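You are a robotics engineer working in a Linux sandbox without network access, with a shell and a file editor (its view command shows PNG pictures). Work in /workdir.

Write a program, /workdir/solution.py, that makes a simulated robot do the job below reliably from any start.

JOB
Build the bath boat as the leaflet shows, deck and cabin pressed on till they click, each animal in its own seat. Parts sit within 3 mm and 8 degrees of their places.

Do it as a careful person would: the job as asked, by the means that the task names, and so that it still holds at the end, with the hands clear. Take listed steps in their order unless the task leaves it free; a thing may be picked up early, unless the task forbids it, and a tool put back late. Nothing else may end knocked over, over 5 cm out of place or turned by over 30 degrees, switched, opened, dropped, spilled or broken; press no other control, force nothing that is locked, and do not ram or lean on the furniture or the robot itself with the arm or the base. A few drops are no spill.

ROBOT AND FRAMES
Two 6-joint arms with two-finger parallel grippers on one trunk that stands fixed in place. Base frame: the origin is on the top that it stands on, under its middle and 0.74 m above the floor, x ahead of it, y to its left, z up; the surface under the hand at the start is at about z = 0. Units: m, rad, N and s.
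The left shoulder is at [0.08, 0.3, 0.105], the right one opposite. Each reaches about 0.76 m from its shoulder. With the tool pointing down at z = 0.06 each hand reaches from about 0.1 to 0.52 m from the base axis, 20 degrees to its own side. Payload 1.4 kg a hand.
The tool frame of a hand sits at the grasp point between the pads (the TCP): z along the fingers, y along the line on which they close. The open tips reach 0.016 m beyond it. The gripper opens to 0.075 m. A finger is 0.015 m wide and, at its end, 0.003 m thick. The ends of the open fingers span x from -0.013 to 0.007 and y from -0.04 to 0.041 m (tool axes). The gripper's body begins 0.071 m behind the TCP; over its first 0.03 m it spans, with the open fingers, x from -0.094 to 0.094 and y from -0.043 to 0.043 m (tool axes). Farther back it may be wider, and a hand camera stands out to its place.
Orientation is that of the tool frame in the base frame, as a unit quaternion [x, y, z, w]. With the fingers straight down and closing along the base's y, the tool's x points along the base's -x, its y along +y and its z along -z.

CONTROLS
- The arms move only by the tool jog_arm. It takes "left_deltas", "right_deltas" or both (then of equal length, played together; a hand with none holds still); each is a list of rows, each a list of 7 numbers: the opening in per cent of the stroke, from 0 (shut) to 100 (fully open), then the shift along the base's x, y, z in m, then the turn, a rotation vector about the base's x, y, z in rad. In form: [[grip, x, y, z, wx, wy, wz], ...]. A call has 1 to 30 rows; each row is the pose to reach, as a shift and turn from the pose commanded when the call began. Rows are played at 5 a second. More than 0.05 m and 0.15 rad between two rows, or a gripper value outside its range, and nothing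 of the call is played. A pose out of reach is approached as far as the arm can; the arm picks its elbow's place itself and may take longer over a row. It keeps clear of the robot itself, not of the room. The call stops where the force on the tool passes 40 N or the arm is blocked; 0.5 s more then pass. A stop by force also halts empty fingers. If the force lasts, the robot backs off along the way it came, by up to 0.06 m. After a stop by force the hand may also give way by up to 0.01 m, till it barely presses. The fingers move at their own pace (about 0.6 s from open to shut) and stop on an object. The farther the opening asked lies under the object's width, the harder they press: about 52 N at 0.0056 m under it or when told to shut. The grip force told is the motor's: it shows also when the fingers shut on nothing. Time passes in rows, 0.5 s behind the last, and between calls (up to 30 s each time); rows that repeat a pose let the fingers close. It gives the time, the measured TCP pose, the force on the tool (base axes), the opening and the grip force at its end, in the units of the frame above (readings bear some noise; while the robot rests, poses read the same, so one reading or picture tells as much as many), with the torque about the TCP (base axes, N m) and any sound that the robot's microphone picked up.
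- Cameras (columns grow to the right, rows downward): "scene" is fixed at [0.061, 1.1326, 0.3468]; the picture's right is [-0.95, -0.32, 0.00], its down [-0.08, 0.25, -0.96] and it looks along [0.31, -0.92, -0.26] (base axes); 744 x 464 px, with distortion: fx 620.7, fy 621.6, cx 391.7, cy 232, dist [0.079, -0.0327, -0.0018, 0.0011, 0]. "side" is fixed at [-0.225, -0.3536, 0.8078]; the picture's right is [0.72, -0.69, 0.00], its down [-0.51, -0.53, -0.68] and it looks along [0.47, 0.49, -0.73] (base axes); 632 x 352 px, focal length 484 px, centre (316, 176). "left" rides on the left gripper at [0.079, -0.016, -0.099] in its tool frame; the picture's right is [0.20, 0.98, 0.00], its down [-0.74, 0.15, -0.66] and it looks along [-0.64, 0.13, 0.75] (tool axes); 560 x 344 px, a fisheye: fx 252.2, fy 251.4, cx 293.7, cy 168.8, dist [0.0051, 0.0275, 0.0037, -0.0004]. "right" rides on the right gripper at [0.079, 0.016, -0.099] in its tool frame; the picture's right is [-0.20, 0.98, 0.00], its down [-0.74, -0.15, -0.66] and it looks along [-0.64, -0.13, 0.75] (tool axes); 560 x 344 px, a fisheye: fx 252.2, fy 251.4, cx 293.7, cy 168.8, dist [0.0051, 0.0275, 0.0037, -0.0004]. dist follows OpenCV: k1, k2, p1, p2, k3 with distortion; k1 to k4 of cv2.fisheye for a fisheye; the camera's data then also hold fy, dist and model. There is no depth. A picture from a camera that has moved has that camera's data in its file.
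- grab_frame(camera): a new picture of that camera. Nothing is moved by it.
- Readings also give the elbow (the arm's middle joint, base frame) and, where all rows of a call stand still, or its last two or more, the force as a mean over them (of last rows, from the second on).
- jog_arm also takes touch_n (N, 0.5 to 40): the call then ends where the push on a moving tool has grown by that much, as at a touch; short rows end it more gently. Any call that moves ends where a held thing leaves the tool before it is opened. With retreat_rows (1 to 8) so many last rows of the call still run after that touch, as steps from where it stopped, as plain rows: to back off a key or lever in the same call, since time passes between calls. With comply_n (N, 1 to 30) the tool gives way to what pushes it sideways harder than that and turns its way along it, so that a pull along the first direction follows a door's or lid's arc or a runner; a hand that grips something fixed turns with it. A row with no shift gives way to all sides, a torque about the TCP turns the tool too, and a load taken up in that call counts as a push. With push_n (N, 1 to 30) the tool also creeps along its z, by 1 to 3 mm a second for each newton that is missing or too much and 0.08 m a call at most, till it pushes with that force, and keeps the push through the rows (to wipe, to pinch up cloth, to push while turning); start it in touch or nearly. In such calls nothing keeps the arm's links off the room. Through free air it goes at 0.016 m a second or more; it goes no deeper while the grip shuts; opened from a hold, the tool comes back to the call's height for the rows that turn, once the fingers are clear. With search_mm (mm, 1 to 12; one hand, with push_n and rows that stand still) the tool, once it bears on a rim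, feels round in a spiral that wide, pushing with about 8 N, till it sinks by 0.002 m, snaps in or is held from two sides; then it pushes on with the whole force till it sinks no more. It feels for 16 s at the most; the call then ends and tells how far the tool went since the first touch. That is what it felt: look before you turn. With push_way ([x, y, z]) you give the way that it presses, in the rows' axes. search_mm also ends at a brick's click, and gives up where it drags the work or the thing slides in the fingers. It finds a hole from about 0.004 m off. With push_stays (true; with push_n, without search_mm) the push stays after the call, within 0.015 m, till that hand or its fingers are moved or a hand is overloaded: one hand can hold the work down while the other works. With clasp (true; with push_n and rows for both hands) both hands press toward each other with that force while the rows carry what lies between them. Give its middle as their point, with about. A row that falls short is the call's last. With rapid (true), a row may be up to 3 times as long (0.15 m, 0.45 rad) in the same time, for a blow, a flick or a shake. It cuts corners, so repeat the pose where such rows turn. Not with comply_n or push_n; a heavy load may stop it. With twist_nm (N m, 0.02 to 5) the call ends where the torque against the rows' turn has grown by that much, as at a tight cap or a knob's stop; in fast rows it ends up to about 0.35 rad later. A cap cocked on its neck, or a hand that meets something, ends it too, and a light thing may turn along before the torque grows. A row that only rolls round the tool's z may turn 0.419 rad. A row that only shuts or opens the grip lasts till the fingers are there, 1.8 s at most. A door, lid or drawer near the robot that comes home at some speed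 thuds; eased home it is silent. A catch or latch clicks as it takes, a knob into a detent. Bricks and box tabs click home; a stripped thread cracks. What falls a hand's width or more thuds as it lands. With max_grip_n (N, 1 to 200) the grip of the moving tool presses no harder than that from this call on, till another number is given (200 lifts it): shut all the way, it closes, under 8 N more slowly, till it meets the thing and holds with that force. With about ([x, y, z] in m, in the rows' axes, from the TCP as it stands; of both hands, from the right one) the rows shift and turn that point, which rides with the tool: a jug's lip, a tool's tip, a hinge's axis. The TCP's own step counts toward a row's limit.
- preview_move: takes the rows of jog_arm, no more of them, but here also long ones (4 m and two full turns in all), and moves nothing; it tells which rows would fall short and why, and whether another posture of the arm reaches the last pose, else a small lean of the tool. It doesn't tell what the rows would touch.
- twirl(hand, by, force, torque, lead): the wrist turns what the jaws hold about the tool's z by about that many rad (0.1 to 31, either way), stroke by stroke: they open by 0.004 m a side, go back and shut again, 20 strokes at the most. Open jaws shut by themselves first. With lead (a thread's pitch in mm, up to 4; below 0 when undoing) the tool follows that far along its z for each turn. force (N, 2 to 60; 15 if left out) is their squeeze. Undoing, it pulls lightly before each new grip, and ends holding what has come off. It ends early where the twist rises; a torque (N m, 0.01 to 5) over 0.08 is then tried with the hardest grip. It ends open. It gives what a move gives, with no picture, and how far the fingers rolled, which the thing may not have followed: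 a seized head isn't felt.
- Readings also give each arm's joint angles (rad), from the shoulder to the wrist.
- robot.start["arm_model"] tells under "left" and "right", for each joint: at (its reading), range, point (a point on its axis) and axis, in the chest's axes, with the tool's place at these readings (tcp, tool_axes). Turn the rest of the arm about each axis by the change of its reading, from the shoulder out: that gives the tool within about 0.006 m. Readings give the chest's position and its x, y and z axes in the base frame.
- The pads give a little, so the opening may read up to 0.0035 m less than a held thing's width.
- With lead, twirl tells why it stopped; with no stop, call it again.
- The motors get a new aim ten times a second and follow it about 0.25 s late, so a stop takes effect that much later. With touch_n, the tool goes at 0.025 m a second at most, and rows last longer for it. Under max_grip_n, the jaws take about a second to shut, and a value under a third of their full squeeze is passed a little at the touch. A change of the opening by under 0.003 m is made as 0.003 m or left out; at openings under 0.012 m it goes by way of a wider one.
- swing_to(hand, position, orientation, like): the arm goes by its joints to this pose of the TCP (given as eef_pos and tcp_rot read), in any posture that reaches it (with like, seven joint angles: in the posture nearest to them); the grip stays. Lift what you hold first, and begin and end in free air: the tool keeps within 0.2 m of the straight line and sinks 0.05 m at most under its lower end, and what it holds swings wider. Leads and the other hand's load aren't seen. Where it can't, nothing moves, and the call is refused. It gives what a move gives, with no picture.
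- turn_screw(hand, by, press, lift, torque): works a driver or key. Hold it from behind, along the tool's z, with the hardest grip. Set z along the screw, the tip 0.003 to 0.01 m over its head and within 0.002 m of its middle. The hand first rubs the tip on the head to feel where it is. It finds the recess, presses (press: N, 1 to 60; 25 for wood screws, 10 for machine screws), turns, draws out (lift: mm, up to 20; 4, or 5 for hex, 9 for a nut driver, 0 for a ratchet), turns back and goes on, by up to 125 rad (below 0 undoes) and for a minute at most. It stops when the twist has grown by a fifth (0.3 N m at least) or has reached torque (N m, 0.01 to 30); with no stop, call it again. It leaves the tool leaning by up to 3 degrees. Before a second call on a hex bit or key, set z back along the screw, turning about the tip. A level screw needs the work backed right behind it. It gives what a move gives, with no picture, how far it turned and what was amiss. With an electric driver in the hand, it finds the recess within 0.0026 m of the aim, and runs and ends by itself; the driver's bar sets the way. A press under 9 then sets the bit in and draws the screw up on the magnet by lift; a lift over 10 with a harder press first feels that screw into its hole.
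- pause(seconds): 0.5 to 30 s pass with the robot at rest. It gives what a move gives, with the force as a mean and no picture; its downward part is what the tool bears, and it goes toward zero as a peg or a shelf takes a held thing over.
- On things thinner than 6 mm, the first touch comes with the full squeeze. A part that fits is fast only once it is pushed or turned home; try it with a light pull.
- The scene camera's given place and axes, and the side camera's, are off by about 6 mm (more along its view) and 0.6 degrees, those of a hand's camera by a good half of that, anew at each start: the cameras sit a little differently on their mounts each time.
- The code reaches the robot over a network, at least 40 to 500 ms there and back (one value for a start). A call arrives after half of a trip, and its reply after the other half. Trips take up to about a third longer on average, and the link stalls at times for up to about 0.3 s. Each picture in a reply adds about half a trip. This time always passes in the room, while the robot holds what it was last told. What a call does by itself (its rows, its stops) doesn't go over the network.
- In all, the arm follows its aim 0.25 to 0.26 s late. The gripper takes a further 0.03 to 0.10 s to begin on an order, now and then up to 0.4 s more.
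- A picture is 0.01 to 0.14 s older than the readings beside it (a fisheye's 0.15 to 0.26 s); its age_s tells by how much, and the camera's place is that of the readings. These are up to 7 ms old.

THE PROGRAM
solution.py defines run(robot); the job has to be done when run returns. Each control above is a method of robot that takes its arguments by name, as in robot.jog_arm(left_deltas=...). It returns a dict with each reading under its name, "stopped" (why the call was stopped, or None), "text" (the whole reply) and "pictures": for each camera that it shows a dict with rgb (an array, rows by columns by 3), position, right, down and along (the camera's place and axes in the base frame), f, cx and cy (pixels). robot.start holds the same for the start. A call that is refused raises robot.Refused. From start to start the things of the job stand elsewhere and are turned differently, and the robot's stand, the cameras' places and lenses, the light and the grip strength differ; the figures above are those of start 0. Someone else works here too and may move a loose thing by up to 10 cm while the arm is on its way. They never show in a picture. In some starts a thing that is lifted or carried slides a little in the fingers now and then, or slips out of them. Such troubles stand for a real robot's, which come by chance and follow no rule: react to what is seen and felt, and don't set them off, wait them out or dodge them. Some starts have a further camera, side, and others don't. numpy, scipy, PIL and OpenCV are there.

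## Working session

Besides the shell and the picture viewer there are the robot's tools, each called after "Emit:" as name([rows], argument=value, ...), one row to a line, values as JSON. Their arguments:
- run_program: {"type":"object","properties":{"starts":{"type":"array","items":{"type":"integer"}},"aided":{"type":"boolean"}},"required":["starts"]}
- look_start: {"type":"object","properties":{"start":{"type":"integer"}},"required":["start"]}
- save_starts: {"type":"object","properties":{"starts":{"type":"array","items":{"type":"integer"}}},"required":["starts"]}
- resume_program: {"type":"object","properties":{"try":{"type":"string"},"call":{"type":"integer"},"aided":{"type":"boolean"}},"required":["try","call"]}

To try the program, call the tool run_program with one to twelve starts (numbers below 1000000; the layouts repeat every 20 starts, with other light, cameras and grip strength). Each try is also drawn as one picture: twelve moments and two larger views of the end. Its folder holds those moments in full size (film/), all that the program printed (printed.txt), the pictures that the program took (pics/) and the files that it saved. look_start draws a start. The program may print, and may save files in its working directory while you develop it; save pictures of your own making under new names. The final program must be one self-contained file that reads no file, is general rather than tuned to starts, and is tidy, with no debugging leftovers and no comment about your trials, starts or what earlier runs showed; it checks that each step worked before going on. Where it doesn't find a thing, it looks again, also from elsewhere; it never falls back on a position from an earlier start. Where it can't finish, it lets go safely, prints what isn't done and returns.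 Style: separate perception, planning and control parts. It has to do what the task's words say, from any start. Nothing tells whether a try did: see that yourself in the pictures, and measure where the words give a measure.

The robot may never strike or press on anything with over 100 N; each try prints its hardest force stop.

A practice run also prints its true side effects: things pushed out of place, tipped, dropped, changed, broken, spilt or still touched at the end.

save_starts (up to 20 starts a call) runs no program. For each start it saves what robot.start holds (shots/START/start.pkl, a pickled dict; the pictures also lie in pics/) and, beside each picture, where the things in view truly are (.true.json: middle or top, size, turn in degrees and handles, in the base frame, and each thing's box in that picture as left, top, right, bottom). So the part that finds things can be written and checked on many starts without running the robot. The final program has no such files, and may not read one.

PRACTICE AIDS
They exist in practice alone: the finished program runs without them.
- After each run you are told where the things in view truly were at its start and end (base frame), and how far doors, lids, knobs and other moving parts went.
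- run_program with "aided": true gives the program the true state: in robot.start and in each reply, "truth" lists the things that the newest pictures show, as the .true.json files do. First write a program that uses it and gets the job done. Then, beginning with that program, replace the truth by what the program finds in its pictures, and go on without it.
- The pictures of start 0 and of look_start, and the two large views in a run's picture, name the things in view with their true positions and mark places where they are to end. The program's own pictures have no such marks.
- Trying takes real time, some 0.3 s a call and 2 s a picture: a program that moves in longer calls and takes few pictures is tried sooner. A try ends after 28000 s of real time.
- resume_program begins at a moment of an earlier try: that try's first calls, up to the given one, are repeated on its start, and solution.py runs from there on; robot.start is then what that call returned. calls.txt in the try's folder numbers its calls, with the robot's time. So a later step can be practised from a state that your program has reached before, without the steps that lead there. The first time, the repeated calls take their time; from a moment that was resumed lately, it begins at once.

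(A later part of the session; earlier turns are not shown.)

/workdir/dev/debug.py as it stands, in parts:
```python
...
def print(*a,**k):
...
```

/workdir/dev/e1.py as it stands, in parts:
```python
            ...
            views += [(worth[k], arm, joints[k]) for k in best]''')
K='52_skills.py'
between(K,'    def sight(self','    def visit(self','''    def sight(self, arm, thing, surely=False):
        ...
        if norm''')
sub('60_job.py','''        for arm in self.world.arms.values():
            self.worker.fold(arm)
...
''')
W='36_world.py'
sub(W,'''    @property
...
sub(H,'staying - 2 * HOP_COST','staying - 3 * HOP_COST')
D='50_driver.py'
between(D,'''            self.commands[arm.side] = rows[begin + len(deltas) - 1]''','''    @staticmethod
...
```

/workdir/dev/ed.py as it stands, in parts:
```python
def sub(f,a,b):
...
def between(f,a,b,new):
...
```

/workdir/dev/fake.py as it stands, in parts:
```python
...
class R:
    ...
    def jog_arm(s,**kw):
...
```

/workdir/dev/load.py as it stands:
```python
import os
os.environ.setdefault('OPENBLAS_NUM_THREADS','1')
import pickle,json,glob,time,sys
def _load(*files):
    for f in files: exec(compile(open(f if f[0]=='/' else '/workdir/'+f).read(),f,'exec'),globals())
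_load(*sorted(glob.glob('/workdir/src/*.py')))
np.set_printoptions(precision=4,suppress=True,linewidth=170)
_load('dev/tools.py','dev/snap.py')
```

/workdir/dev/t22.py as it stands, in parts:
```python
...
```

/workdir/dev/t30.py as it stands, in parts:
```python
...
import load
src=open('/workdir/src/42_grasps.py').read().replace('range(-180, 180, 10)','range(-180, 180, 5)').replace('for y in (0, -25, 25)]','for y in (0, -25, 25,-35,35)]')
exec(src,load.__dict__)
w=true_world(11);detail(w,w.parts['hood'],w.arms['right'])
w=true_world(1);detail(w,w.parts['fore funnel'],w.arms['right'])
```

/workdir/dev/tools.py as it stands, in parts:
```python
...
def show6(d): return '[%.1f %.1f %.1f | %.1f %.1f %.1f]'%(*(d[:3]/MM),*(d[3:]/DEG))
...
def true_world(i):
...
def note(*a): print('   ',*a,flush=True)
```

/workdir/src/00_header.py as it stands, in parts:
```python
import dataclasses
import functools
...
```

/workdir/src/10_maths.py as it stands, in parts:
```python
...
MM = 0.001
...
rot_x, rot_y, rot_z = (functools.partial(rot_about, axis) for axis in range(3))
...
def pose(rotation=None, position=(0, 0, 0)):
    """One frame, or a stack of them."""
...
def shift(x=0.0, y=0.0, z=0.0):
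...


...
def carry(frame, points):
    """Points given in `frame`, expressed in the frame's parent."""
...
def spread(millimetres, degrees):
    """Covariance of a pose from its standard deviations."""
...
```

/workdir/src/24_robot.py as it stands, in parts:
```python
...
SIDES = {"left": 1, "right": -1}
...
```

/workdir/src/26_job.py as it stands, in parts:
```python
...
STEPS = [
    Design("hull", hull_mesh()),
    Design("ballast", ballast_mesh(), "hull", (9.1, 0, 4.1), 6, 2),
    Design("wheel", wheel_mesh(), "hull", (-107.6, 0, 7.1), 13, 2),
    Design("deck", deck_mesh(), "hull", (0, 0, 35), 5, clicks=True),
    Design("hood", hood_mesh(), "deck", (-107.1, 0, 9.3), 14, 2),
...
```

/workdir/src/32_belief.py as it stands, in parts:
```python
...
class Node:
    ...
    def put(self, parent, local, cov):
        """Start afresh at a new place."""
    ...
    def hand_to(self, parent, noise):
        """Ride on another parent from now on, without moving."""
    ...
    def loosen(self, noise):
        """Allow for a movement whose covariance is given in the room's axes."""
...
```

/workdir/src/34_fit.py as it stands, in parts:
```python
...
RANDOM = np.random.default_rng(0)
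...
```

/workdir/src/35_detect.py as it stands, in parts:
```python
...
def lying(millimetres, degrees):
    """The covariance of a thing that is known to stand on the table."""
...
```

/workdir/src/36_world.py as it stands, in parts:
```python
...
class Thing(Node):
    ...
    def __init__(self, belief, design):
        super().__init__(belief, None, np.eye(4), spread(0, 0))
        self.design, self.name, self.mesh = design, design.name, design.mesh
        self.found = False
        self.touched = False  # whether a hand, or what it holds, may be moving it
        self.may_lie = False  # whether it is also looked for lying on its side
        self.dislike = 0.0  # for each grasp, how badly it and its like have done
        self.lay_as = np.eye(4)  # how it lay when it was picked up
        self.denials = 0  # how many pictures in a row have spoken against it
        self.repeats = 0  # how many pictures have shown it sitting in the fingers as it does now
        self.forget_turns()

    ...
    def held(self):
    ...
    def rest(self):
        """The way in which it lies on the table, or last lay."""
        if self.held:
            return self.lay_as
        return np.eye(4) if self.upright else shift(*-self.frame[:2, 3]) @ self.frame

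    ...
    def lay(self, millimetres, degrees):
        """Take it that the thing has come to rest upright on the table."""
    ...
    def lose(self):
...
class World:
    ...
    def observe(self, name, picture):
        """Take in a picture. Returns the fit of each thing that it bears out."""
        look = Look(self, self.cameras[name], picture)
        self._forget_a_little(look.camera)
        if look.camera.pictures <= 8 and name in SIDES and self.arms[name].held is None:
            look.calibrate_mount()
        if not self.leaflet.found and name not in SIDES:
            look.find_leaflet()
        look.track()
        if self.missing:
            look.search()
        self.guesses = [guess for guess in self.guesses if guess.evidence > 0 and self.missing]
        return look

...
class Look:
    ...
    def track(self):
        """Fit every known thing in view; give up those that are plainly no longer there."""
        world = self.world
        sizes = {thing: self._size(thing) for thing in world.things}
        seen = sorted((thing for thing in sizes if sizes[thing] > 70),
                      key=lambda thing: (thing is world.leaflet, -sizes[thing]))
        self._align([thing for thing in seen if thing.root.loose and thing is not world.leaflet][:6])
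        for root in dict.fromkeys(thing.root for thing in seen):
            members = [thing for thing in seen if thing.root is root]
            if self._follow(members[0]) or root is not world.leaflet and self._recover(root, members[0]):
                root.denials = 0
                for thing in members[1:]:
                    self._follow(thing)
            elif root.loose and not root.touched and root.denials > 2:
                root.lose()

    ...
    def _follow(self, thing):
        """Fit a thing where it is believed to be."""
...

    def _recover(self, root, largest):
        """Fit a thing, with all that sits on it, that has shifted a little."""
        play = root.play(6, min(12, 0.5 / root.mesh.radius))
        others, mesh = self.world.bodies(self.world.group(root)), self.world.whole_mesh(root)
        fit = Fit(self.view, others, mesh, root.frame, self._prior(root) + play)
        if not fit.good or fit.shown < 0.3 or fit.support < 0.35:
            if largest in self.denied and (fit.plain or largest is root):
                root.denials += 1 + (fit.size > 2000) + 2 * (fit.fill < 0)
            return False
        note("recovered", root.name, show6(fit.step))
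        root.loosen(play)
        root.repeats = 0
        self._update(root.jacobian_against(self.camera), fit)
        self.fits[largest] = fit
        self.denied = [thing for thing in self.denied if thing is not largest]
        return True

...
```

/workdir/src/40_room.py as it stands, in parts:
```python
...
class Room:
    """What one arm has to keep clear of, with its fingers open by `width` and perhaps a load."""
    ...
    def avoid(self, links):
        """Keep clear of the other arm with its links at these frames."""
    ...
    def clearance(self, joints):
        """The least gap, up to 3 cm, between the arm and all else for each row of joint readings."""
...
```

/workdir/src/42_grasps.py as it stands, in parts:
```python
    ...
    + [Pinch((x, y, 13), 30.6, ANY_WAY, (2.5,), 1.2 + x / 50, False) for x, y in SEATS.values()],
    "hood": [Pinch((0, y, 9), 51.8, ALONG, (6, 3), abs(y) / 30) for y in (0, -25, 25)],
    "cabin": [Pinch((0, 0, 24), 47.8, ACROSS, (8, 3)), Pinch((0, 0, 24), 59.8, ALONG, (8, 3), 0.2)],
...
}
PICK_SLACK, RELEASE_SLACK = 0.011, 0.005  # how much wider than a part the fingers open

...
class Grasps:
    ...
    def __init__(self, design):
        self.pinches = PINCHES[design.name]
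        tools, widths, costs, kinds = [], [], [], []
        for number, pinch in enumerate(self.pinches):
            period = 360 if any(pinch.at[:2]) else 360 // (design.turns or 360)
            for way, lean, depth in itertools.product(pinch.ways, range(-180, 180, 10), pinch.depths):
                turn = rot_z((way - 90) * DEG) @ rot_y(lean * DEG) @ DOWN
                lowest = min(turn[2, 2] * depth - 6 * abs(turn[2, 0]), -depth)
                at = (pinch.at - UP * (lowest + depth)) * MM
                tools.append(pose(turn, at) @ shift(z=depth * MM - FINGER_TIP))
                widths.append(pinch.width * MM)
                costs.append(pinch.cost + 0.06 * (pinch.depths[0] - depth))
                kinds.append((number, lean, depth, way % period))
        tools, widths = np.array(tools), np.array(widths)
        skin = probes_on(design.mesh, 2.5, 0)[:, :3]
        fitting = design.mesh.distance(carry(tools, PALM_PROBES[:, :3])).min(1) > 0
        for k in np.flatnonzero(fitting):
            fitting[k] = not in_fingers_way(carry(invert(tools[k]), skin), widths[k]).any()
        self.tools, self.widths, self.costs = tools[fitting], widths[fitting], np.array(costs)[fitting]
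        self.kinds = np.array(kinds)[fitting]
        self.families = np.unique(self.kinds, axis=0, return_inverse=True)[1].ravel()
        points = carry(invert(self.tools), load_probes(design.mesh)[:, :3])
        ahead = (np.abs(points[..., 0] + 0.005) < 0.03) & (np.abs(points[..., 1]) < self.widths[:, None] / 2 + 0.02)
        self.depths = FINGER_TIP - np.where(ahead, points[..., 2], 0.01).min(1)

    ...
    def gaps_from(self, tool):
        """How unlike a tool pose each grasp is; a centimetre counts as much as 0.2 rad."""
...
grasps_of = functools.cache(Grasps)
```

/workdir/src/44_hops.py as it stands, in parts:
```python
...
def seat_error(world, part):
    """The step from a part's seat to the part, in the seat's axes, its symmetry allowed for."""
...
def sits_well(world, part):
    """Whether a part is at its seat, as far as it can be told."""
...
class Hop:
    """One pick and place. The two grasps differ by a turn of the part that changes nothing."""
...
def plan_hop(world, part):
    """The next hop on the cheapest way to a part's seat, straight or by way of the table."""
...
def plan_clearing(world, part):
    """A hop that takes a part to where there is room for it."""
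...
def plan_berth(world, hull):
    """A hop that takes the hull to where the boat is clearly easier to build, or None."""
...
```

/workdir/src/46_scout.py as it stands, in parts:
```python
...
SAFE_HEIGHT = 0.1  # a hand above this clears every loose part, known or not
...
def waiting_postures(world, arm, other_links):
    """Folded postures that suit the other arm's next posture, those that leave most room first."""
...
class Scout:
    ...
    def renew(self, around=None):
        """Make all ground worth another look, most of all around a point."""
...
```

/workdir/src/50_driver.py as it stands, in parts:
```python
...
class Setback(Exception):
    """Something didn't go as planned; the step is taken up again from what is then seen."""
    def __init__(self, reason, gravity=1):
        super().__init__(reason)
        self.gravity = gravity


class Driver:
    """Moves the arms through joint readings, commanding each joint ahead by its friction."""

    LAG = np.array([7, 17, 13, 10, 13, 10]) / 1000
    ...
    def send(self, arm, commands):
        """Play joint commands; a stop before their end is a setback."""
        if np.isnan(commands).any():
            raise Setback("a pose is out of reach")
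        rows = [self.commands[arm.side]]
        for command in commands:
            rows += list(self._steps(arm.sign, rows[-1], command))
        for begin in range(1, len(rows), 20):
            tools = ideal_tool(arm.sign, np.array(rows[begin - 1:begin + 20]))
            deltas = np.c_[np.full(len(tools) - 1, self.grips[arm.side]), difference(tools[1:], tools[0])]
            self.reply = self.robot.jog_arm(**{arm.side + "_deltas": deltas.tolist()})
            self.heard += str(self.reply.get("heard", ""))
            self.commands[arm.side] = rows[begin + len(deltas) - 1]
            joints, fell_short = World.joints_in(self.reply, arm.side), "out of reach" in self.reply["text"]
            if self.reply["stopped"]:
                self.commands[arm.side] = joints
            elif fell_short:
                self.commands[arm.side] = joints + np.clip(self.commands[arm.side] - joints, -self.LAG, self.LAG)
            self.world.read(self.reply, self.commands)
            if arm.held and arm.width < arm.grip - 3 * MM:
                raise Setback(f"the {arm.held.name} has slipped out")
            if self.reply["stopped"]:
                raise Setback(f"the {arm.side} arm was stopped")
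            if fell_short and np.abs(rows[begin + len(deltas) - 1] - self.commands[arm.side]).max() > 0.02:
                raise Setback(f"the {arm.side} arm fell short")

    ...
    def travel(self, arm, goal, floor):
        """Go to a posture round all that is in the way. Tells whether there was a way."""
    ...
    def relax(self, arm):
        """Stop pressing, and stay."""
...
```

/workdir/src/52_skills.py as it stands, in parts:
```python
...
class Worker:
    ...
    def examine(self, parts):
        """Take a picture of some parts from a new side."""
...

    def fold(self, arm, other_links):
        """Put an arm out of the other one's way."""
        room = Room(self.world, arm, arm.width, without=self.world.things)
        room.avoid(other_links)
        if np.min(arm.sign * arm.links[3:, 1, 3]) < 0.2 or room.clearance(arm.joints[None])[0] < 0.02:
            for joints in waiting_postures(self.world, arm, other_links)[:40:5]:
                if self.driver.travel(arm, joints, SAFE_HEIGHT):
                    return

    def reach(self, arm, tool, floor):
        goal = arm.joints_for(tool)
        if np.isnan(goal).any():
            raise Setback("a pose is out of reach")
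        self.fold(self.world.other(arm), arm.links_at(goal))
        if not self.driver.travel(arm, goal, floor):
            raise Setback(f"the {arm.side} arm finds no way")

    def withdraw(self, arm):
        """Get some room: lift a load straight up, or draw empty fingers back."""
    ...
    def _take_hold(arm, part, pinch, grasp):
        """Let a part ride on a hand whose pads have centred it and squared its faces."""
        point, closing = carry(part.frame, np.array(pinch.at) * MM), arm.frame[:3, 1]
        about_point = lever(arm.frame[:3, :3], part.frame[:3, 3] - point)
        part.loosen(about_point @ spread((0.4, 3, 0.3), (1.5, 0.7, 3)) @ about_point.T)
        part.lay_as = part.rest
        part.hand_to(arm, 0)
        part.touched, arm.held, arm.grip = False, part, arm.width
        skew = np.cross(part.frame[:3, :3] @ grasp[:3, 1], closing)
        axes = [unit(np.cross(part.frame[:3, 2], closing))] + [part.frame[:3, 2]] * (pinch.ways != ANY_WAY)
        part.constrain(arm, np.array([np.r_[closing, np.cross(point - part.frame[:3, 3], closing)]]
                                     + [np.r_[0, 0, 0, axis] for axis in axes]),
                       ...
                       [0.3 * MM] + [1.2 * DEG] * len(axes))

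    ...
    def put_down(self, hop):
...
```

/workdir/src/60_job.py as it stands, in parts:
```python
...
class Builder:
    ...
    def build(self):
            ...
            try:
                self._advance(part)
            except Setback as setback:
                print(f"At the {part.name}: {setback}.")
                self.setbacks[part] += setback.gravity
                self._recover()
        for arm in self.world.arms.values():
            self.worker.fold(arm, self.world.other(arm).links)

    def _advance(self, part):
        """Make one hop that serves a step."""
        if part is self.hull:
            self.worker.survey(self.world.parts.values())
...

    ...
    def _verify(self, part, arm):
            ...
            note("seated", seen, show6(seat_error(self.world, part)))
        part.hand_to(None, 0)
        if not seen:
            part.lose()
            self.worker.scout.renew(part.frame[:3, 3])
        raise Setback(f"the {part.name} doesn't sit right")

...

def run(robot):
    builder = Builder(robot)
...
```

View /workdir/dev/v/a.png

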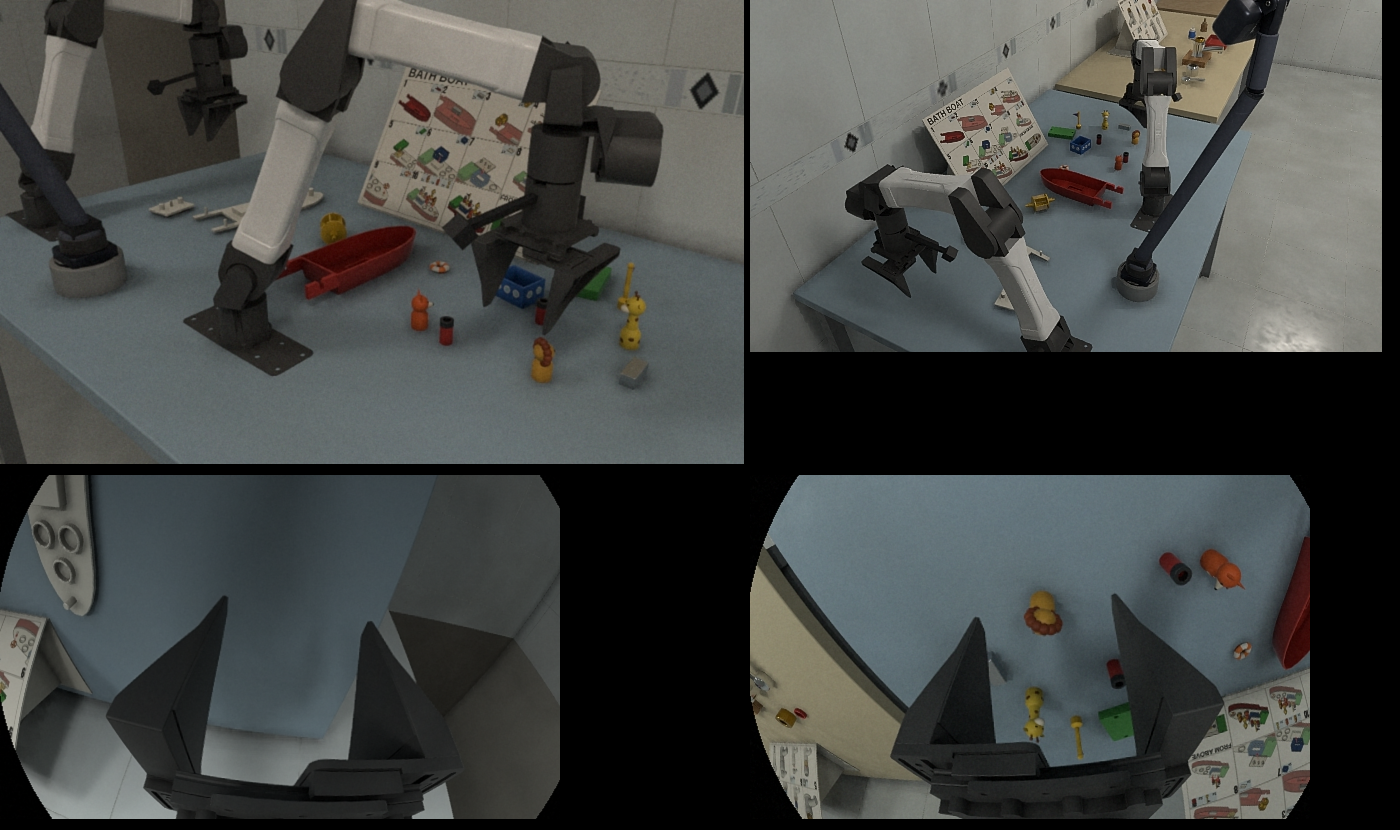

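```bash
cd /workdir/dev; cat ed.py; cat build.py; cat snap.py; cat log.py; cat ../src/32_belief.py
```

```text
def sub(f,a,b):
    f='/workdir/src/'+f;s=open(f).read();assert s.count(a)>=1,(f,a);open(f,'w').write(s.replace(a,b))
def between(f,a,b,new):
    f='/workdir/src/'+f;s=open(f).read();i=s.index(a);j=s.index(b,i) if b else len(s);open(f,'w').write(s[:i]+new+s[j:])
import glob,sys
src='\n\n'.join(open(f).read().strip('\n')+'\n' for f in sorted(glob.glob('/workdir/src/*.py')))
if 'final' not in sys.argv:
    src="import os\nos.environ.setdefault('OPENBLAS_NUM_THREADS','1')\n"+src+'\n'+''.join(open('/workdir/dev/'+f).read() for f in ['tools.py','snap.py']+[a for a in sys.argv[1:]]+['debug.py'])
open('/workdir/solution.py','w').write(src);print(len(src.splitlines()),'lines')
import pickle, io, time, sys, os
def _named():
    d={'D:'+x.name:x for x in STEPS+[LEAFLET]}
    d.update({'M:'+x.name:x.mesh for x in STEPS+[LEAFLET]})
    return d
class _P(pickle.Pickler):
    names={id(v):k for k,v in _named().items()}
    def persistent_id(s,o):
        if isinstance(o,View): return 'V'
        if isinstance(o,type) and o.__name__ in globals() and globals()[o.__name__] is o and o.__module__==World.__module__: return 'C:'+o.__name__
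        return s.names.get(id(o))
class _U(pickle.Unpickler):
    def persistent_load(s,k):
        return None if k=='V' else globals()[k[2:]] if k[0]=='C' else _named()[k]
def snap_dumps(o):
    b=io.BytesIO();_P(b).dump(o);return __import__('zlib').compress(b.getvalue(),1)
def snap_loads(b): return _U(io.BytesIO(__import__('zlib').decompress(b))).load()
# log.py RUN [pattern to drop]: compact log
import sys,glob,re
d=sorted(glob.glob('/workdir/runs/%s*'%sys.argv[1]))[0];drop=sys.argv[2] if len(sys.argv)>2 else 'overrun|pick error|turn '
n='';out=[]
import os
for l in open(d+('/notes.txt' if os.path.exists(d+'/notes.txt') else '/printed.txt')):
    l=l.strip();m=re.match(r'#(\d+) \w t\d+ \S+ fits:\S*(.*)',l)
    if m:
        n=m[1];x=re.sub(r' NEW.*','',m[2]).replace(',leaflet','').replace(' DENIED leaflet','')
        if x: out.append('#'+n+x)
    elif l.startswith(('==','At ')): print('; '.join(out));out=['#'+n+' '+l]
    elif not re.search(drop,l): out.append(re.sub(r'(\]) \[[^]]*\]$',r'\1',l))
print('; '.join(out))
# ======================================================================================
# Perception: what is believed about the robot and the things
# ======================================================================================


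class Belief:
    """One Gaussian over the errors of all its members: an error-state Kalman filter."""

    def __init__(self):
        self.cov = np.zeros((0, 0))
        self.members = []

    def enrol(self, member, cov):
        start = len(self.cov)
        self.cov = block_diag(self.cov, cov)
        self.members.append(member)
        return slice(start, len(self.cov))

    def restate(self, span, jacobian, noise):
        """Make one member's error a function of all errors, plus fresh noise."""
        change = np.eye(len(self.cov))
        change[span] = jacobian
        self.cov = change @ self.cov @ change.T
        self.cov[span, span] += noise

    def doubt(self, jacobian):
        return jacobian @ self.cov @ jacobian.T

    def update(self, jacobian, information, pull):
        """Take in a measurement, given by its information and its weighted residual."""
        link = self.cov @ jacobian.T
        gain = link @ np.linalg.inv(np.eye(len(pull)) + information @ jacobian @ link)
        step = gain @ pull
        self.cov = self.cov - gain @ information @ link.T
        self.cov = (self.cov + self.cov.T) / 2
        for member in self.members:
            member.correct(step[member.span])


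class Node:
    """An uncertain frame, fixed in the room or riding on a parent."""

    def __init__(self, belief, parent, local, cov):
        self.belief, self.parent, self.local = belief, parent, local
        self.span = belief.enrol(self, cov)

    @property
    def frame(self):
        return self.local if self.parent is None else self.parent.frame @ self.local

    def correct(self, step):
        self.local = nudge(self.local, step)

    def jacobian(self):
        """How the frame moves in the room with each error of the belief."""
        result, axes = np.zeros((6, len(self.belief.cov))), np.eye(3)
        if self.parent is not None:
            axes = self.parent.frame[:3, :3]
            result = lever(np.eye(3), axes @ self.local[:3, 3]) @ self.parent.jacobian()
        result[:, self.span] += lever(axes, np.zeros(3))
        return result

    def jacobian_against(self, other):
        """How the frame seems to move, in the room's axes, while another is taken as fixed."""
        if other is None:
            return self.jacobian()
        arm = self.frame[:3, 3] - other.frame[:3, 3]
        return self.jacobian() - lever(np.eye(3), arm) @ other.jacobian()

    def put(self, parent, local, cov):
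        """Start afresh at a new place."""
        self.parent, self.local = parent, local
        self.belief.restate(self.span, 0, cov)

    def hand_to(self, parent, noise):
        """Ride on another parent from now on, without moving."""
        above = np.eye(4) if parent is None else parent.frame
        jacobian = lever(above[:3, :3].T, np.zeros(3)) @ self.jacobian_against(parent)
        self.belief.restate(self.span, jacobian, noise)
        self.parent, self.local = parent, invert(above) @ self.frame

    def loosen(self, noise):
        """Allow for a movement whose covariance is given in the room's axes."""
        axes = np.eye(3) if self.parent is None else self.parent.frame[:3, :3]
        back = lever(axes.T, np.zeros(3))
        self.belief.cov[self.span, self.span] += back @ noise @ back.T

    def constrain(self, other, rows, values, errors):
        """Take in that, as seen from another frame, this one is off by a step with rows @ step = values."""
        information = np.diag(np.asarray(errors) ** -2.0)
        self.belief.update(rows @ self.jacobian_against(other), information, information @ values)


class ArmModel:
    """Where an arm truly is for given motor readings; its frame is that of the tool.

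    Its errors are the foot's pose, each joint's zero, each joint's yield under the arm's weight,
    and a slop of the tool that changes with the posture.
    """

    FOOT, ZERO, YIELD, SLOP = (slice(6 * k, 6 * k + 6) for k in range(4))
    USUAL = np.r_[10, 0, -3, 0, -15, 0, 0, 7, 0, 45, 0, 0, 0, 0.8, 0, 10, 14, 0, np.zeros(6)] / 1000
    DOUBT = np.r_[10, 6, 5, 10, 15, 10, 10, 12, 12, 40, 35, 50, 0, 1, 1, 5, 6, 0,
                  0.5, 0.5, 0.5, 2.5, 2.5, 2.5] / 1000
    BACKLASH = np.array([-3.2, -1.2, -0.2, -0.6, -0.9, -0.9]) / 1000

    def __init__(self, belief, side, joints, width):
        self.belief, self.side, self.sign = belief, side, SIDES[side]
        self.errors = self.USUAL.copy()
        self.span = belief.enrol(self, np.diag(self.DOUBT ** 2))
        self.joints, self.drive, self.width = joints, np.zeros(6), width
        self.held, self.grip = None, 0.0  # the part between the fingers, and their opening on it
        self.correct(0)

    def correct(self, step):
        self.errors = self.errors + step
        self.foot = nudge(shift(*foot_of(self.sign)[:2, 3]), self.errors[self.FOOT])
        self.placing = self.foot @ shift(*-foot_of(self.sign)[:2, 3])
        self.torques = gravity_torques(self.sign, self.joints)
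        self.bend = self.bend_at(self.torques, self.drive)
        self.links = self.placing @ link_frames(self.sign, self.joints + self.bend)
        self.frame = nudge(self.links[6], self.errors[self.SLOP])

    def bend_at(self, torques, drive):
        return self.errors[self.ZERO] + self.errors[self.YIELD] * torques + self.BACKLASH * drive

    def jacobian(self):
        twists = joint_twists(self.sign, self.links)
        result = np.zeros((6, len(self.belief.cov)))
        result[:, self.span] = np.c_[lever(np.eye(3), self.frame[:3, 3] - self.foot[:3, 3]),
                                     twists, twists * self.torques, np.eye(6)]
        return result

    def read(self, joints, drive):
        """Take new readings, with the way in which each motor is being driven (-1 to 1)."""
        kept = math.exp(-norm(joints - self.joints) / 0.5 - norm(drive - self.drive) / 25)
        slop = slice(self.span.stop - 6, self.span.stop)
        self.belief.restate(slop, kept * np.eye(len(self.belief.cov))[slop],
                            (1 - kept ** 2) * np.diag(self.DOUBT[self.SLOP] ** 2))
        self.errors[self.SLOP] *= kept
        self.joints, self.drive = joints, drive
        self.correct(0)

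    def links_at(self, joints):
        """The true frames of the links and the tool for other readings, or a stack of them."""
        return self.placing @ link_frames(self.sign, joints + self.bend)

    def joints_for(self, tool):
        """The readings at which the tool has a pose, or a stack of them; NaN out of reach."""
        joints = ideal_joints(self.sign, invert(self.placing) @ tool) - self.bend
        return np.where(np.all((joints > JOINT_LOW) & (joints < JOINT_HIGH), -1)[..., None],
                        joints, np.nan)

    def fine_joints_for(self, tool, drive):
        """The same for one pose, with the yield and the backlash that the arm will have there."""
        bare = nudge(tool, -self.errors[self.SLOP])
        true = ideal_joints(self.sign, invert(self.placing) @ bare)
        return true - self.bend_at(gravity_torques(self.sign, true - self.bend), drive)
```

```bash
cd /workdir/dev; cat > /tmp/e.py <<'E'
from ed import *
sub('42_grasps.py','for y in (0, -25, 25)]','for y in (0, -20, 20, -35, 35)]')
sub('42_grasps.py','itertools.product(pinch.ways, range(-180, 180, 10), pinch.depths)','itertools.product(pinch.ways, LEANS, pinch.depths)')
sub('42_grasps.py','PICK_SLACK, RELEASE_SLACK =','LEANS = [*range(-180, 180, 10), -65, -55, -45, 45, 55]  # degrees about the line of closing\nPICK_SLACK, RELEASE_SLACK =')
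sub('36_world.py','        self.lay_as = np.eye(4)  # how it lay when it was picked up\n','        self.taken_from = np.eye(4)  # where it was last picked up\n')
between('36_world.py','        """The way in which it lies on the table, or last lay."""','    @property\n    def footprint','''        """The way in which it lies, or last lay, as a pose on the table."""
        frame = self.taken_from if self.held else self.frame
        if frame[2, 2] > 0.97:
            return np.eye(4)
        return shift(*-frame[:2, 3], -carry(frame, self.mesh.corners)[:, 2].min()) @ frame

''')
sub('52_skills.py','part.lay_as = part.rest','part.taken_from = part.frame')
sub('36_world.py','if not self.leaflet.found and name not in SIDES:','if not self.leaflet.found:')
sub('36_world.py','''                for thing in members[1:]:
                    self._follow(thing)
''','''                for thing in members[1:]:
                    thing.denials = 0 if self._follow(thing) else thing.denials + (thing in self.denied)
''')
between('52_skills.py','    def fold(','    def reach(','''    def park(self, arm, other_links):
        """Fold an arm where it leaves room for the other one."""
        for joints in waiting_postures(self.world, arm, other_links)[:40:5]:
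            if self.driver.travel(arm, joints, SAFE_HEIGHT):
                return

    def make_way(self, arm, other_links):
        room = Room(self.world, arm, arm.width, without=self.world.things)
        room.avoid(other_links)
        if np.min(arm.sign * arm.links[3:, 1, 3]) < 0.2 or room.clearance(arm.joints[None])[0] < 0.02:
            self.park(arm, other_links)

''')
sub('52_skills.py','self.fold(self.world.other(arm)','self.make_way(self.world.other(arm)')
sub('50_driver.py','''            self.reply = self.robot.jog_arm(**{arm.side + "_deltas": deltas.tolist()})
''','''            try:
                self.reply = self.robot.jog_arm(**{arm.side + "_deltas": deltas.tolist()})
            except self.robot.Refused as refusal:
                raise Setback(f"a move of the {arm.side} arm was refused") from refusal
''')
sub('50_driver.py','''        self.gravity = gravity

''','''        self.gravity = gravity


MISHAPS = (Setback, ValueError, IndexError, RuntimeError)  # with what a poor picture can lead to

''')
between('60_job.py','                self._advance(part)','    def _advance','''                self._advance(part)
                self._inspect()
            except MISHAPS as mishap:
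                print(f"At the {part.name}: {mishap}.")
                note("mishap", "" if isinstance(mishap, Setback) else __import__("traceback").format_exc())
                self.setbacks[part] += getattr(mishap, "gravity", 1)
                self._recover()
        for arm in self.world.arms.values():
            self._wind_up(arm)

''')
between('60_job.py','    def _recover(','def run(','''    def _inspect(self):
        """Look again at parts that pictures have spoken against, and at all of them in the end."""
        suspects = [part for part in self.world.parts.values() if part in self.done and part.seated
                    and part.parent is not self.hull and not part.design.clicks
                    and (part.denials > 1 or not self.undone)]
        for part in suspects:
            part.loosen(spread(1, 2))
            part.denials = min(part.denials, 1)
        for _ in range(3 * bool(suspects)):
            self.worker.examine(suspects)
        for part in suspects:
            note("inspect", part.name, part.denials, show6(seat_error(self.world, part)))
            if part in self.done and (part.denials > 2 or not sits_well(self.world, part)):
                print(f"The {part.name} has left its seat.")
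                self._undo(part, seen=part.denials <= 2)

    def _undo(self, part, seen):
        """Take a part, and all on it, for loose again."""
        for other in self.world.parts.values():
            if other.parent is part:
                self._undo(other, seen)
        self.done.discard(part)
        self.setbacks[part] += 2
        part.hand_to(None, 0)
        if not seen:
            part.lose()
            self.worker.scout.renew(part.frame[:3, 3])

    def _recover(self):
        """Bring the hands into the open, with what they still hold."""
        if self.hop is not None:
            grasps = grasps_of(self.hop.part.design)
            self.hop.part.dislike += 0.4 * np.exp(-grasps.gaps_from(grasps.tools[self.hop.pick]) / 0.4)
        for arm in self.world.arms.values():
            with contextlib.suppress(*MISHAPS):
                self.driver.relax(arm)
            if arm.held and arm.width < arm.grip - 3 * MM:
                arm.held.lose()
                arm.held = None
                self.worker.scout.renew(arm.frame[:3, 3])
            with contextlib.suppress(*MISHAPS):
                self.worker.withdraw(arm)
        if self.hull.touched:
            self.hull.lay(2, 2)

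    def _wind_up(self, arm):
        """Put down what a hand still holds, at worst where it came from, and take the hand away."""
        for attempt in range(3):
            try:
                if part := arm.held:
                    hop = plan_clearing(self.world, part) if attempt < 2 else None
                    self.worker.put_down(hop or Hop(part, arm, 0, 0, part.taken_from, 0))
                return self.worker.park(arm, self.world.other(arm).links)
            except MISHAPS:
                self._recover()


''')
between('60_job.py','        part.hand_to(None, 0)\n        if not seen:\n            part.lose()\n            self.worker.scout.renew(part.frame[:3, 3])\n        raise','        raise Setback(f"the {part.name} doesn\'t sit','        self._undo(part, seen)\n')
sub('60_job.py',"doesn't sit right\")","doesn't sit right\", 0)")
sub('00_header.py','import dataclasses','import contextlib\nimport dataclasses')
E
PYTHONPATH=. python3 /tmp/e.py; cat ../src/00_header.py debug.py; sed -n '/def _verify/,/def _inspect/p' ../src/60_job.py; timeout 200 python3 t22.py 1 & timeout 200 python3 t22.py 11; wait
```

```text
import contextlib
import dataclasses
import functools
import itertools
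import math

import cv2
import numpy as np
from scipy import ndimage
from scipy.linalg import block_diag
from scipy.sparse.csgraph import dijkstra
from scipy.spatial import ConvexHull, cKDTree
from scipy.spatial.transform import Rotation

np.set_printoptions(precision=4,suppress=True,linewidth=170)
import builtins
def print(*a,**k):
    with open('notes.txt','a') as f: builtins.print(*a,file=f)
    if str(a[0]).startswith(('Not done','The boat','cpu')): builtins.print(*a)
class _Log:
    def __init__(s,robot):
        s._r=robot;s.start=robot.start;s.Refused=robot.Refused;s.n=0;s.truth=None;s.log=[];s.t=0
    def __getattr__(s,name):
        def call(**kw):
            r=getattr(s._r,name)(**kw);s.n+=1;s.truth=r.get('truth',s.truth);s.t=r.get('time_s',s.t)
            s.log.append((s.n,name,kw,{k:v for k,v in r.items() if k!='pictures'}));return r
        return call
_observe=World.observe
def _obs(w,name,pic):
    os.makedirs('snap',exist_ok=True)
    votes=w.table.points;w.table.points=None
    open('snap/%03d_%s.pkl'%(LOG.n,name),'wb').write(snap_dumps((w,name,{k:v for k,v in pic.items() if k!='rgb'},LOG.truth)));w.table.points=votes
    miss=set(w.missing);t=time.process_time();k=_observe(w,name,pic)
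    print('    #%d %s t%.0f %.1fs fits:%s%s%s%s'%(LOG.n,name[0],LOG.t,time.process_time()-t,','.join('%s%d'%(x.name.split()[-1][:3],f.support*10) for x,f in k.fits.items()),
        ' DENIED '+','.join(x.name for x in k.denied) if k.denied else '',' NEW '+','.join(x.name for x in miss-set(w.missing)) if miss-set(w.missing) else '',
        ' LOST '+','.join(x.name for x in set(w.missing)-miss) if set(w.missing)-miss else ''),flush=True)
    return k
World.observe=_obs
_run=run
def run(robot):
    global LOG
    LOG=_Log(robot)
    try: _run(LOG)
    finally:
        pickle.dump(LOG.log,open('log.pkl','wb'));print('cpu',time.process_time(),'calls',LOG.n)
    def _verify(self, part, arm):
        """See that a part that has been let go sits as it should."""
        seen = part in self.worker.look(arm).fits
        note("seated", seen, show6(seat_error(self.world, part)))
        for _ in range(3):
            if seen and sits_well(self.world, part):
                axes = lever(seat_of(self.world, part)[:3, :3].T, np.zeros(3))[:5]
                part.constrain(part.parent, axes, -seat_error(self.world, part)[:5], [0.7 * MM] * 3 + [0.7 * DEG] * 2)
                return self.done.add(part)
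            part.loosen(spread(1.5, 3))
            look = self.worker.examine([part])
            seen = look is not None and part in look.fits
            note("seated", seen, show6(seat_error(self.world, part)))
        self._undo(part, seen)
        raise Setback(f"the {part.name} doesn't sit right", 0)

    def _inspect(self):
11 hul:l24/0.0(15s) bal:l43/0.6 whe:l42/2.5 dec:l52/1.6 hoo:r52/4.2>l52/0.2 cab:l48/0.0 roo:l68/1.2 fun:l18/1.9 fun:l18/0.1 mas:r7/5.3>l7/0.5 lif:l32/0.3 lio:l24/1.2 gir:r24/2.4>l24/0.3 fox:r24/2.6>l24/0.5
1 hul:r24/0.2(14s) bal:r17/1.5 whe:l42/0.2 dec:l39/0.0 hoo:r52/0.3 cab:r48/0.2 roo:r68/1.1 fun:r18/0.3 fun:r18/4.5 mas:l7/0.7 lif:r32/0.1 lio:r24/1.2 gir:r24/2.5>r24/0.4 fox:r24/1.8
```

```bash
cd /workdir/dev; grep -n "rests" ../src/20_mesh.py; sed -n '/def rests/,/return/p' ../src/20_mesh.py; cat > t31.py <<'E'
from t22 import *
L=int(sys.argv[1])
for n,d in enumerate(STEPS):
    if n==0 or d.name=='fore funnel': continue
    out=[]
    for r,rest in enumerate(d.mesh.rests):
        if r==0: continue
        w=true_world(L);h=w.parts['hull']
        if 'site' not in globals():
            hop=plan_berth(w,h);site=hop.site if hop else h.frame
        h.put(None,site,lying(1,1))
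        for e in STEPS[1:n]: w.parts[e.name].put(w.parts[e.base],shift(*np.array(e.seat)*MM),lying(1,1))
        p=w.parts[d.name];p.put(None,shift(*p.frame[:2,3])@pose(rot_z(RANDOM.uniform(0,6)))@rest,lying(1,1))
        o=[];t=time.time()
        for k in range(5):
            hp=plan_hop(w,p)
            o.append('NONE' if hp is None else '%s%.0f/%.0f%s'%(hp.arm.side[0],grasps_of(d).widths[hp.pick]/MM,hp.cost,'' if hp.site is None else '^' if hp.site[2,2]>.97 else '_'))
            if hp is None or hp.site is None: break
            p.put(None,hp.site,lying(1,1))
        out.append('z%s '%rest[2,:3].round(1)+'>'.join(o)+' %.0fs'%(time.time()-t))
        if r>=6: break
    print(d.name,len(d.mesh.rests),' | '.join(out),flush=True)
E
(timeout 550 python3 t31.py 0 > a.out 2>&1 & timeout 550 python3 t31.py 13 > b.out 2>&1; wait); cat a.out b.out
```

```text
221:    def rests(self):
226:        rests = [np.eye(4)]
230:            if steady and all(rest[2, :3] @ downs[k] > -0.87 for rest in rests):
231:                rests.append(pose(turn_onto(downs[k], -UP), UP * (heights[k] + downs[k] @ self.centre)))
232:        return np.array(rests)
    def rests(self):
        """Poses in which the mesh can lie on level ground; the first is upright."""
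        planes = ConvexHull(self.corners - self.centre).equations
        downs, heights = planes[:, :3], -planes[:, 3]
        lowest = np.where(downs @ downs.T > 0.95, heights, np.inf).min(1)
        rests = [np.eye(4)]
        for k in np.argsort(heights):
            tipping = np.max((self.corners - self.centre) @ unit(downs[k] + 0.1 * VIEWPOINTS).T, 0)
            steady = heights[k] < min(lowest[k], tipping.min()) + 0.3 * MM
            if steady and all(rest[2, :3] @ downs[k] > -0.87 for rest in rests):
                rests.append(pose(turn_onto(downs[k], -UP), UP * (heights[k] + downs[k] @ self.centre)))
        return np.array(rests)
ballast 6 z[-0.  0. -1.] NONE 1s | z[-0. -1.  0.] NONE 1s | z[-0.  1.  0.] NONE 1s | z[-1.  0.  0.] l17/6_>r17/3 4s | z[1. 0. 0.] l17/7_>r17/4 5s
wheel 20 z[0.8 0.  0.5] l42/3 2s | z[-0.8  0.   0.5] l42/3^>l42/0 2s | z[-1.   0.  -0.1] l42/4^>l42/0 3s | z[ 0.8 -0.  -0.5] NONE 0s | z[ 0.3  0.  -0.9] NONE 1s | z[-0.5  0.  -0.8] NONE 1s
deck 2 z[ 0.  0. -1.] NONE 0s
hood 6 z[-0.  0. -1.] NONE 2s | z[-1.  0.  0.] NONE 0s | z[1. 0. 0.] NONE 0s | z[-0.  1.  0.] l52/4^>l52/0 4s | z[-0. -1.  0.] r52/5_>r52/3 6s
cabin 6 z[-0.  0. -1.] NONE 2s | z[-0. -1.  0.] r60/9_>r60/4^>l48/0 5s | z[-0.  1.  0.] r60/4^>r48/0 2s | z[1. 0. 0.] r48/4^>r48/0 3s | z[-1. -0.  0.] r48/8_>l48/4^>l48/0 5s
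roof 6 z[-0.  0. -1.] NONE 3s | z[-0.  1.  0.] l68/6 4s | z[-0. -1.  0.] l68/6 4s | z[1. 0. 0.] l54/4 4s | z[-1.  0.  0.] l54/6_>l54/4 8s
aft funnel 13 z[-0.9  0.4  0. ] l18/10_>l18/7 8s | z[-0.6 -0.8  0. ] l18/7 4s | z[0.4 0.9 0. ] l18/7 3s | z[-0.9 -0.4  0. ] l18/10_>l18/7 7s | z[ 0.4 -0.9  0. ] l18/7 4s | z[0.8 0.6 0. ] l18/11_>l18/7 8s
mast 7 z[ 0.2  1.  -0.1] NONE 1s | z[ 0.2 -1.  -0.1] NONE 0s | z[-1.   0.3 -0.1] NONE 0s | z[-1.  -0.3 -0.1] NONE 0s | z[ 1.  -0.   0.3] l18/5_>l7/2 3s | z[ 0.6  0.  -0.8] NONE 2s
lifebuoy 16 z[-0.  0. -1.] NONE 9s | z[ 1.  -0.1  0.3] l32/4 12s | z[-1.   0.1  0.3] l32/3 15s | z[ 0.1 -1.   0.3] l32/3 12s | z[-0.1  1.   0.3] l32/2 1s | z[-0.6 -0.8  0.3] l32/2 1s
lion 6 z[1.  0.2 0. ] NONE 2s | z[ 0.9 -0.4  0. ] NONE 2s | z[-0.7 -0.7  0. ] l24/9_>l24/4^>l24/0 5s | z[-0.7  0.7  0. ] l24/9_>r24/5^>r24/1 5s | z[-0.8  0.  -0.5] NONE 3s
giraffe 7 z[-0.6  0.8  0. ] r24/6^>l24/1 6s | z[-0.6 -0.8  0. ] l24/10_>r24/5^>r24/0 6s | z[ 0.8 -0.6  0. ] l24/5^>l24/1 4s | z[0.8 0.6 0. ] l24/6_>l24/4 5s | z[-0.9 -0.3  0.1] l24/6^>l24/1 3s | z[-0.9  0.3  0.1] l24/6^>l24/1 5s
fox 9 z[-0.6 -0.8  0. ] r24/5^>l24/0 7s | z[-0.6  0.8  0. ] r24/5^>r24/1 6s | z[ 0.2 -1.   0. ] NONE 4s | z[0.2 1.  0. ] NONE 2s | z[0.8 0.6 0. ] l24/4^>l24/0 4s | z[ 0.8 -0.6  0. ] r24/6^>l24/0 5s
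ballast 6 z[-0.  0. -1.] NONE 1s | z[-0. -1.  0.] NONE 1s | z[-0.  1.  0.] NONE 1s | z[-1.  0.  0.] l17/6_>r17/3 3s | z[1. 0. 0.] l17/4 1s
wheel 20 z[0.8 0.  0.5] l42/3_>l42/1 2s | z[-0.8  0.   0.5] l42/3 2s | z[-1.   0.  -0.1] l42/3 2s | z[ 0.8 -0.  -0.5] NONE 1s | z[ 0.3  0.  -0.9] NONE 1s | z[-0.5  0.  -0.8] NONE 1s
deck 2 z[ 0.  0. -1.] NONE 0s
hood 6 z[-0.  0. -1.] NONE 2s | z[-1.  0.  0.] NONE 0s | z[1. 0. 0.] NONE 0s | z[-0.  1.  0.] r52/5_>r52/3 6s | z[-0. -1.  0.] r52/5_>r52/3 7s
cabin 6 z[-0.  0. -1.] NONE 2s | z[-0. -1.  0.] r60/4^>l60/0 3s | z[-0.  1.  0.] r60/8_>l60/4^>l48/0 5s | z[1. 0. 0.] r48/4^>l48/0 3s | z[-1. -0.  0.] r48/4^>l48/0 3s
roof 6 z[-0.  0. -1.] NONE 4s | z[-0.  1.  0.] l68/4 5s | z[-0. -1.  0.] l68/4 4s | z[1. 0. 0.] l54/5_>r54/3 7s | z[-1.  0.  0.] l10/4 4s
aft funnel 13 z[-0.9  0.4  0. ] l18/10_>r18/6 7s | z[-0.6 -0.8  0. ] l18/9_>r18/6 8s | z[0.4 0.9 0. ] l18/10_>r18/6 7s | z[-0.9 -0.4  0. ] l18/9_>r18/6 8s | z[ 0.4 -0.9  0. ] l18/10_>r18/6 7s | z[0.8 0.6 0. ] l18/9_>r18/6 7s
mast 7 z[ 0.2  1.  -0.1] NONE 1s | z[ 0.2 -1.  -0.1] NONE 1s | z[-1.   0.3 -0.1] NONE 1s | z[-1.  -0.3 -0.1] NONE 2s | z[ 1.  -0.   0.3] l7/4^>l7/1 4s | z[ 0.6  0.  -0.8] NONE 2s
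lifebuoy 16 z[-0.  0. -1.] NONE 9s | z[ 1.  -0.1  0.3] l32/2 1s | z[-1.   0.1  0.3] l32/2 1s | z[ 0.1 -1.   0.3] l32/2 12s | z[-0.1  1.   0.3] l32/2 1s | z[-0.6 -0.8  0.3] l32/2 1s
lion 6 z[1.  0.2 0. ] NONE 2s | z[ 0.9 -0.4  0. ] NONE 2s | z[-0.7 -0.7  0. ] l24/10_>l24/4^>l24/0 5s | z[-0.7  0.7  0. ] l24/5^>l24/0 4s | z[-0.8  0.  -0.5] NONE 2s
giraffe 7 z[-0.6  0.8  0. ] r24/8_>l24/6 9s | z[-0.6 -0.8  0. ] r24/10_>l24/5^>l24/0 6s | z[ 0.8 -0.6  0. ] r24/10_>r24/5^>l24/0 7s | z[0.8 0.6 0. ] l24/5^>l24/0 3s | z[-0.9 -0.3  0.1] l24/6^>l24/0 3s | z[-0.9  0.3  0.1] r24/10_>l24/7^>l24/0 11s
fox 9 z[-0.6 -0.8  0. ] r24/5^>l24/0 4s | z[-0.6  0.8  0. ] l24/9_>l24/4^>l24/0 6s | z[ 0.2 -1.   0. ] NONE 3s | z[0.2 1.  0. ] NONE 2s | z[0.8 0.6 0. ] r24/7^>l24/0 5s | z[ 0.8 -0.6  0. ] r24/4^>l24/0 5s
```

```bash
cd /workdir/dev; python3 build.py
```

```text
3165 lines
```

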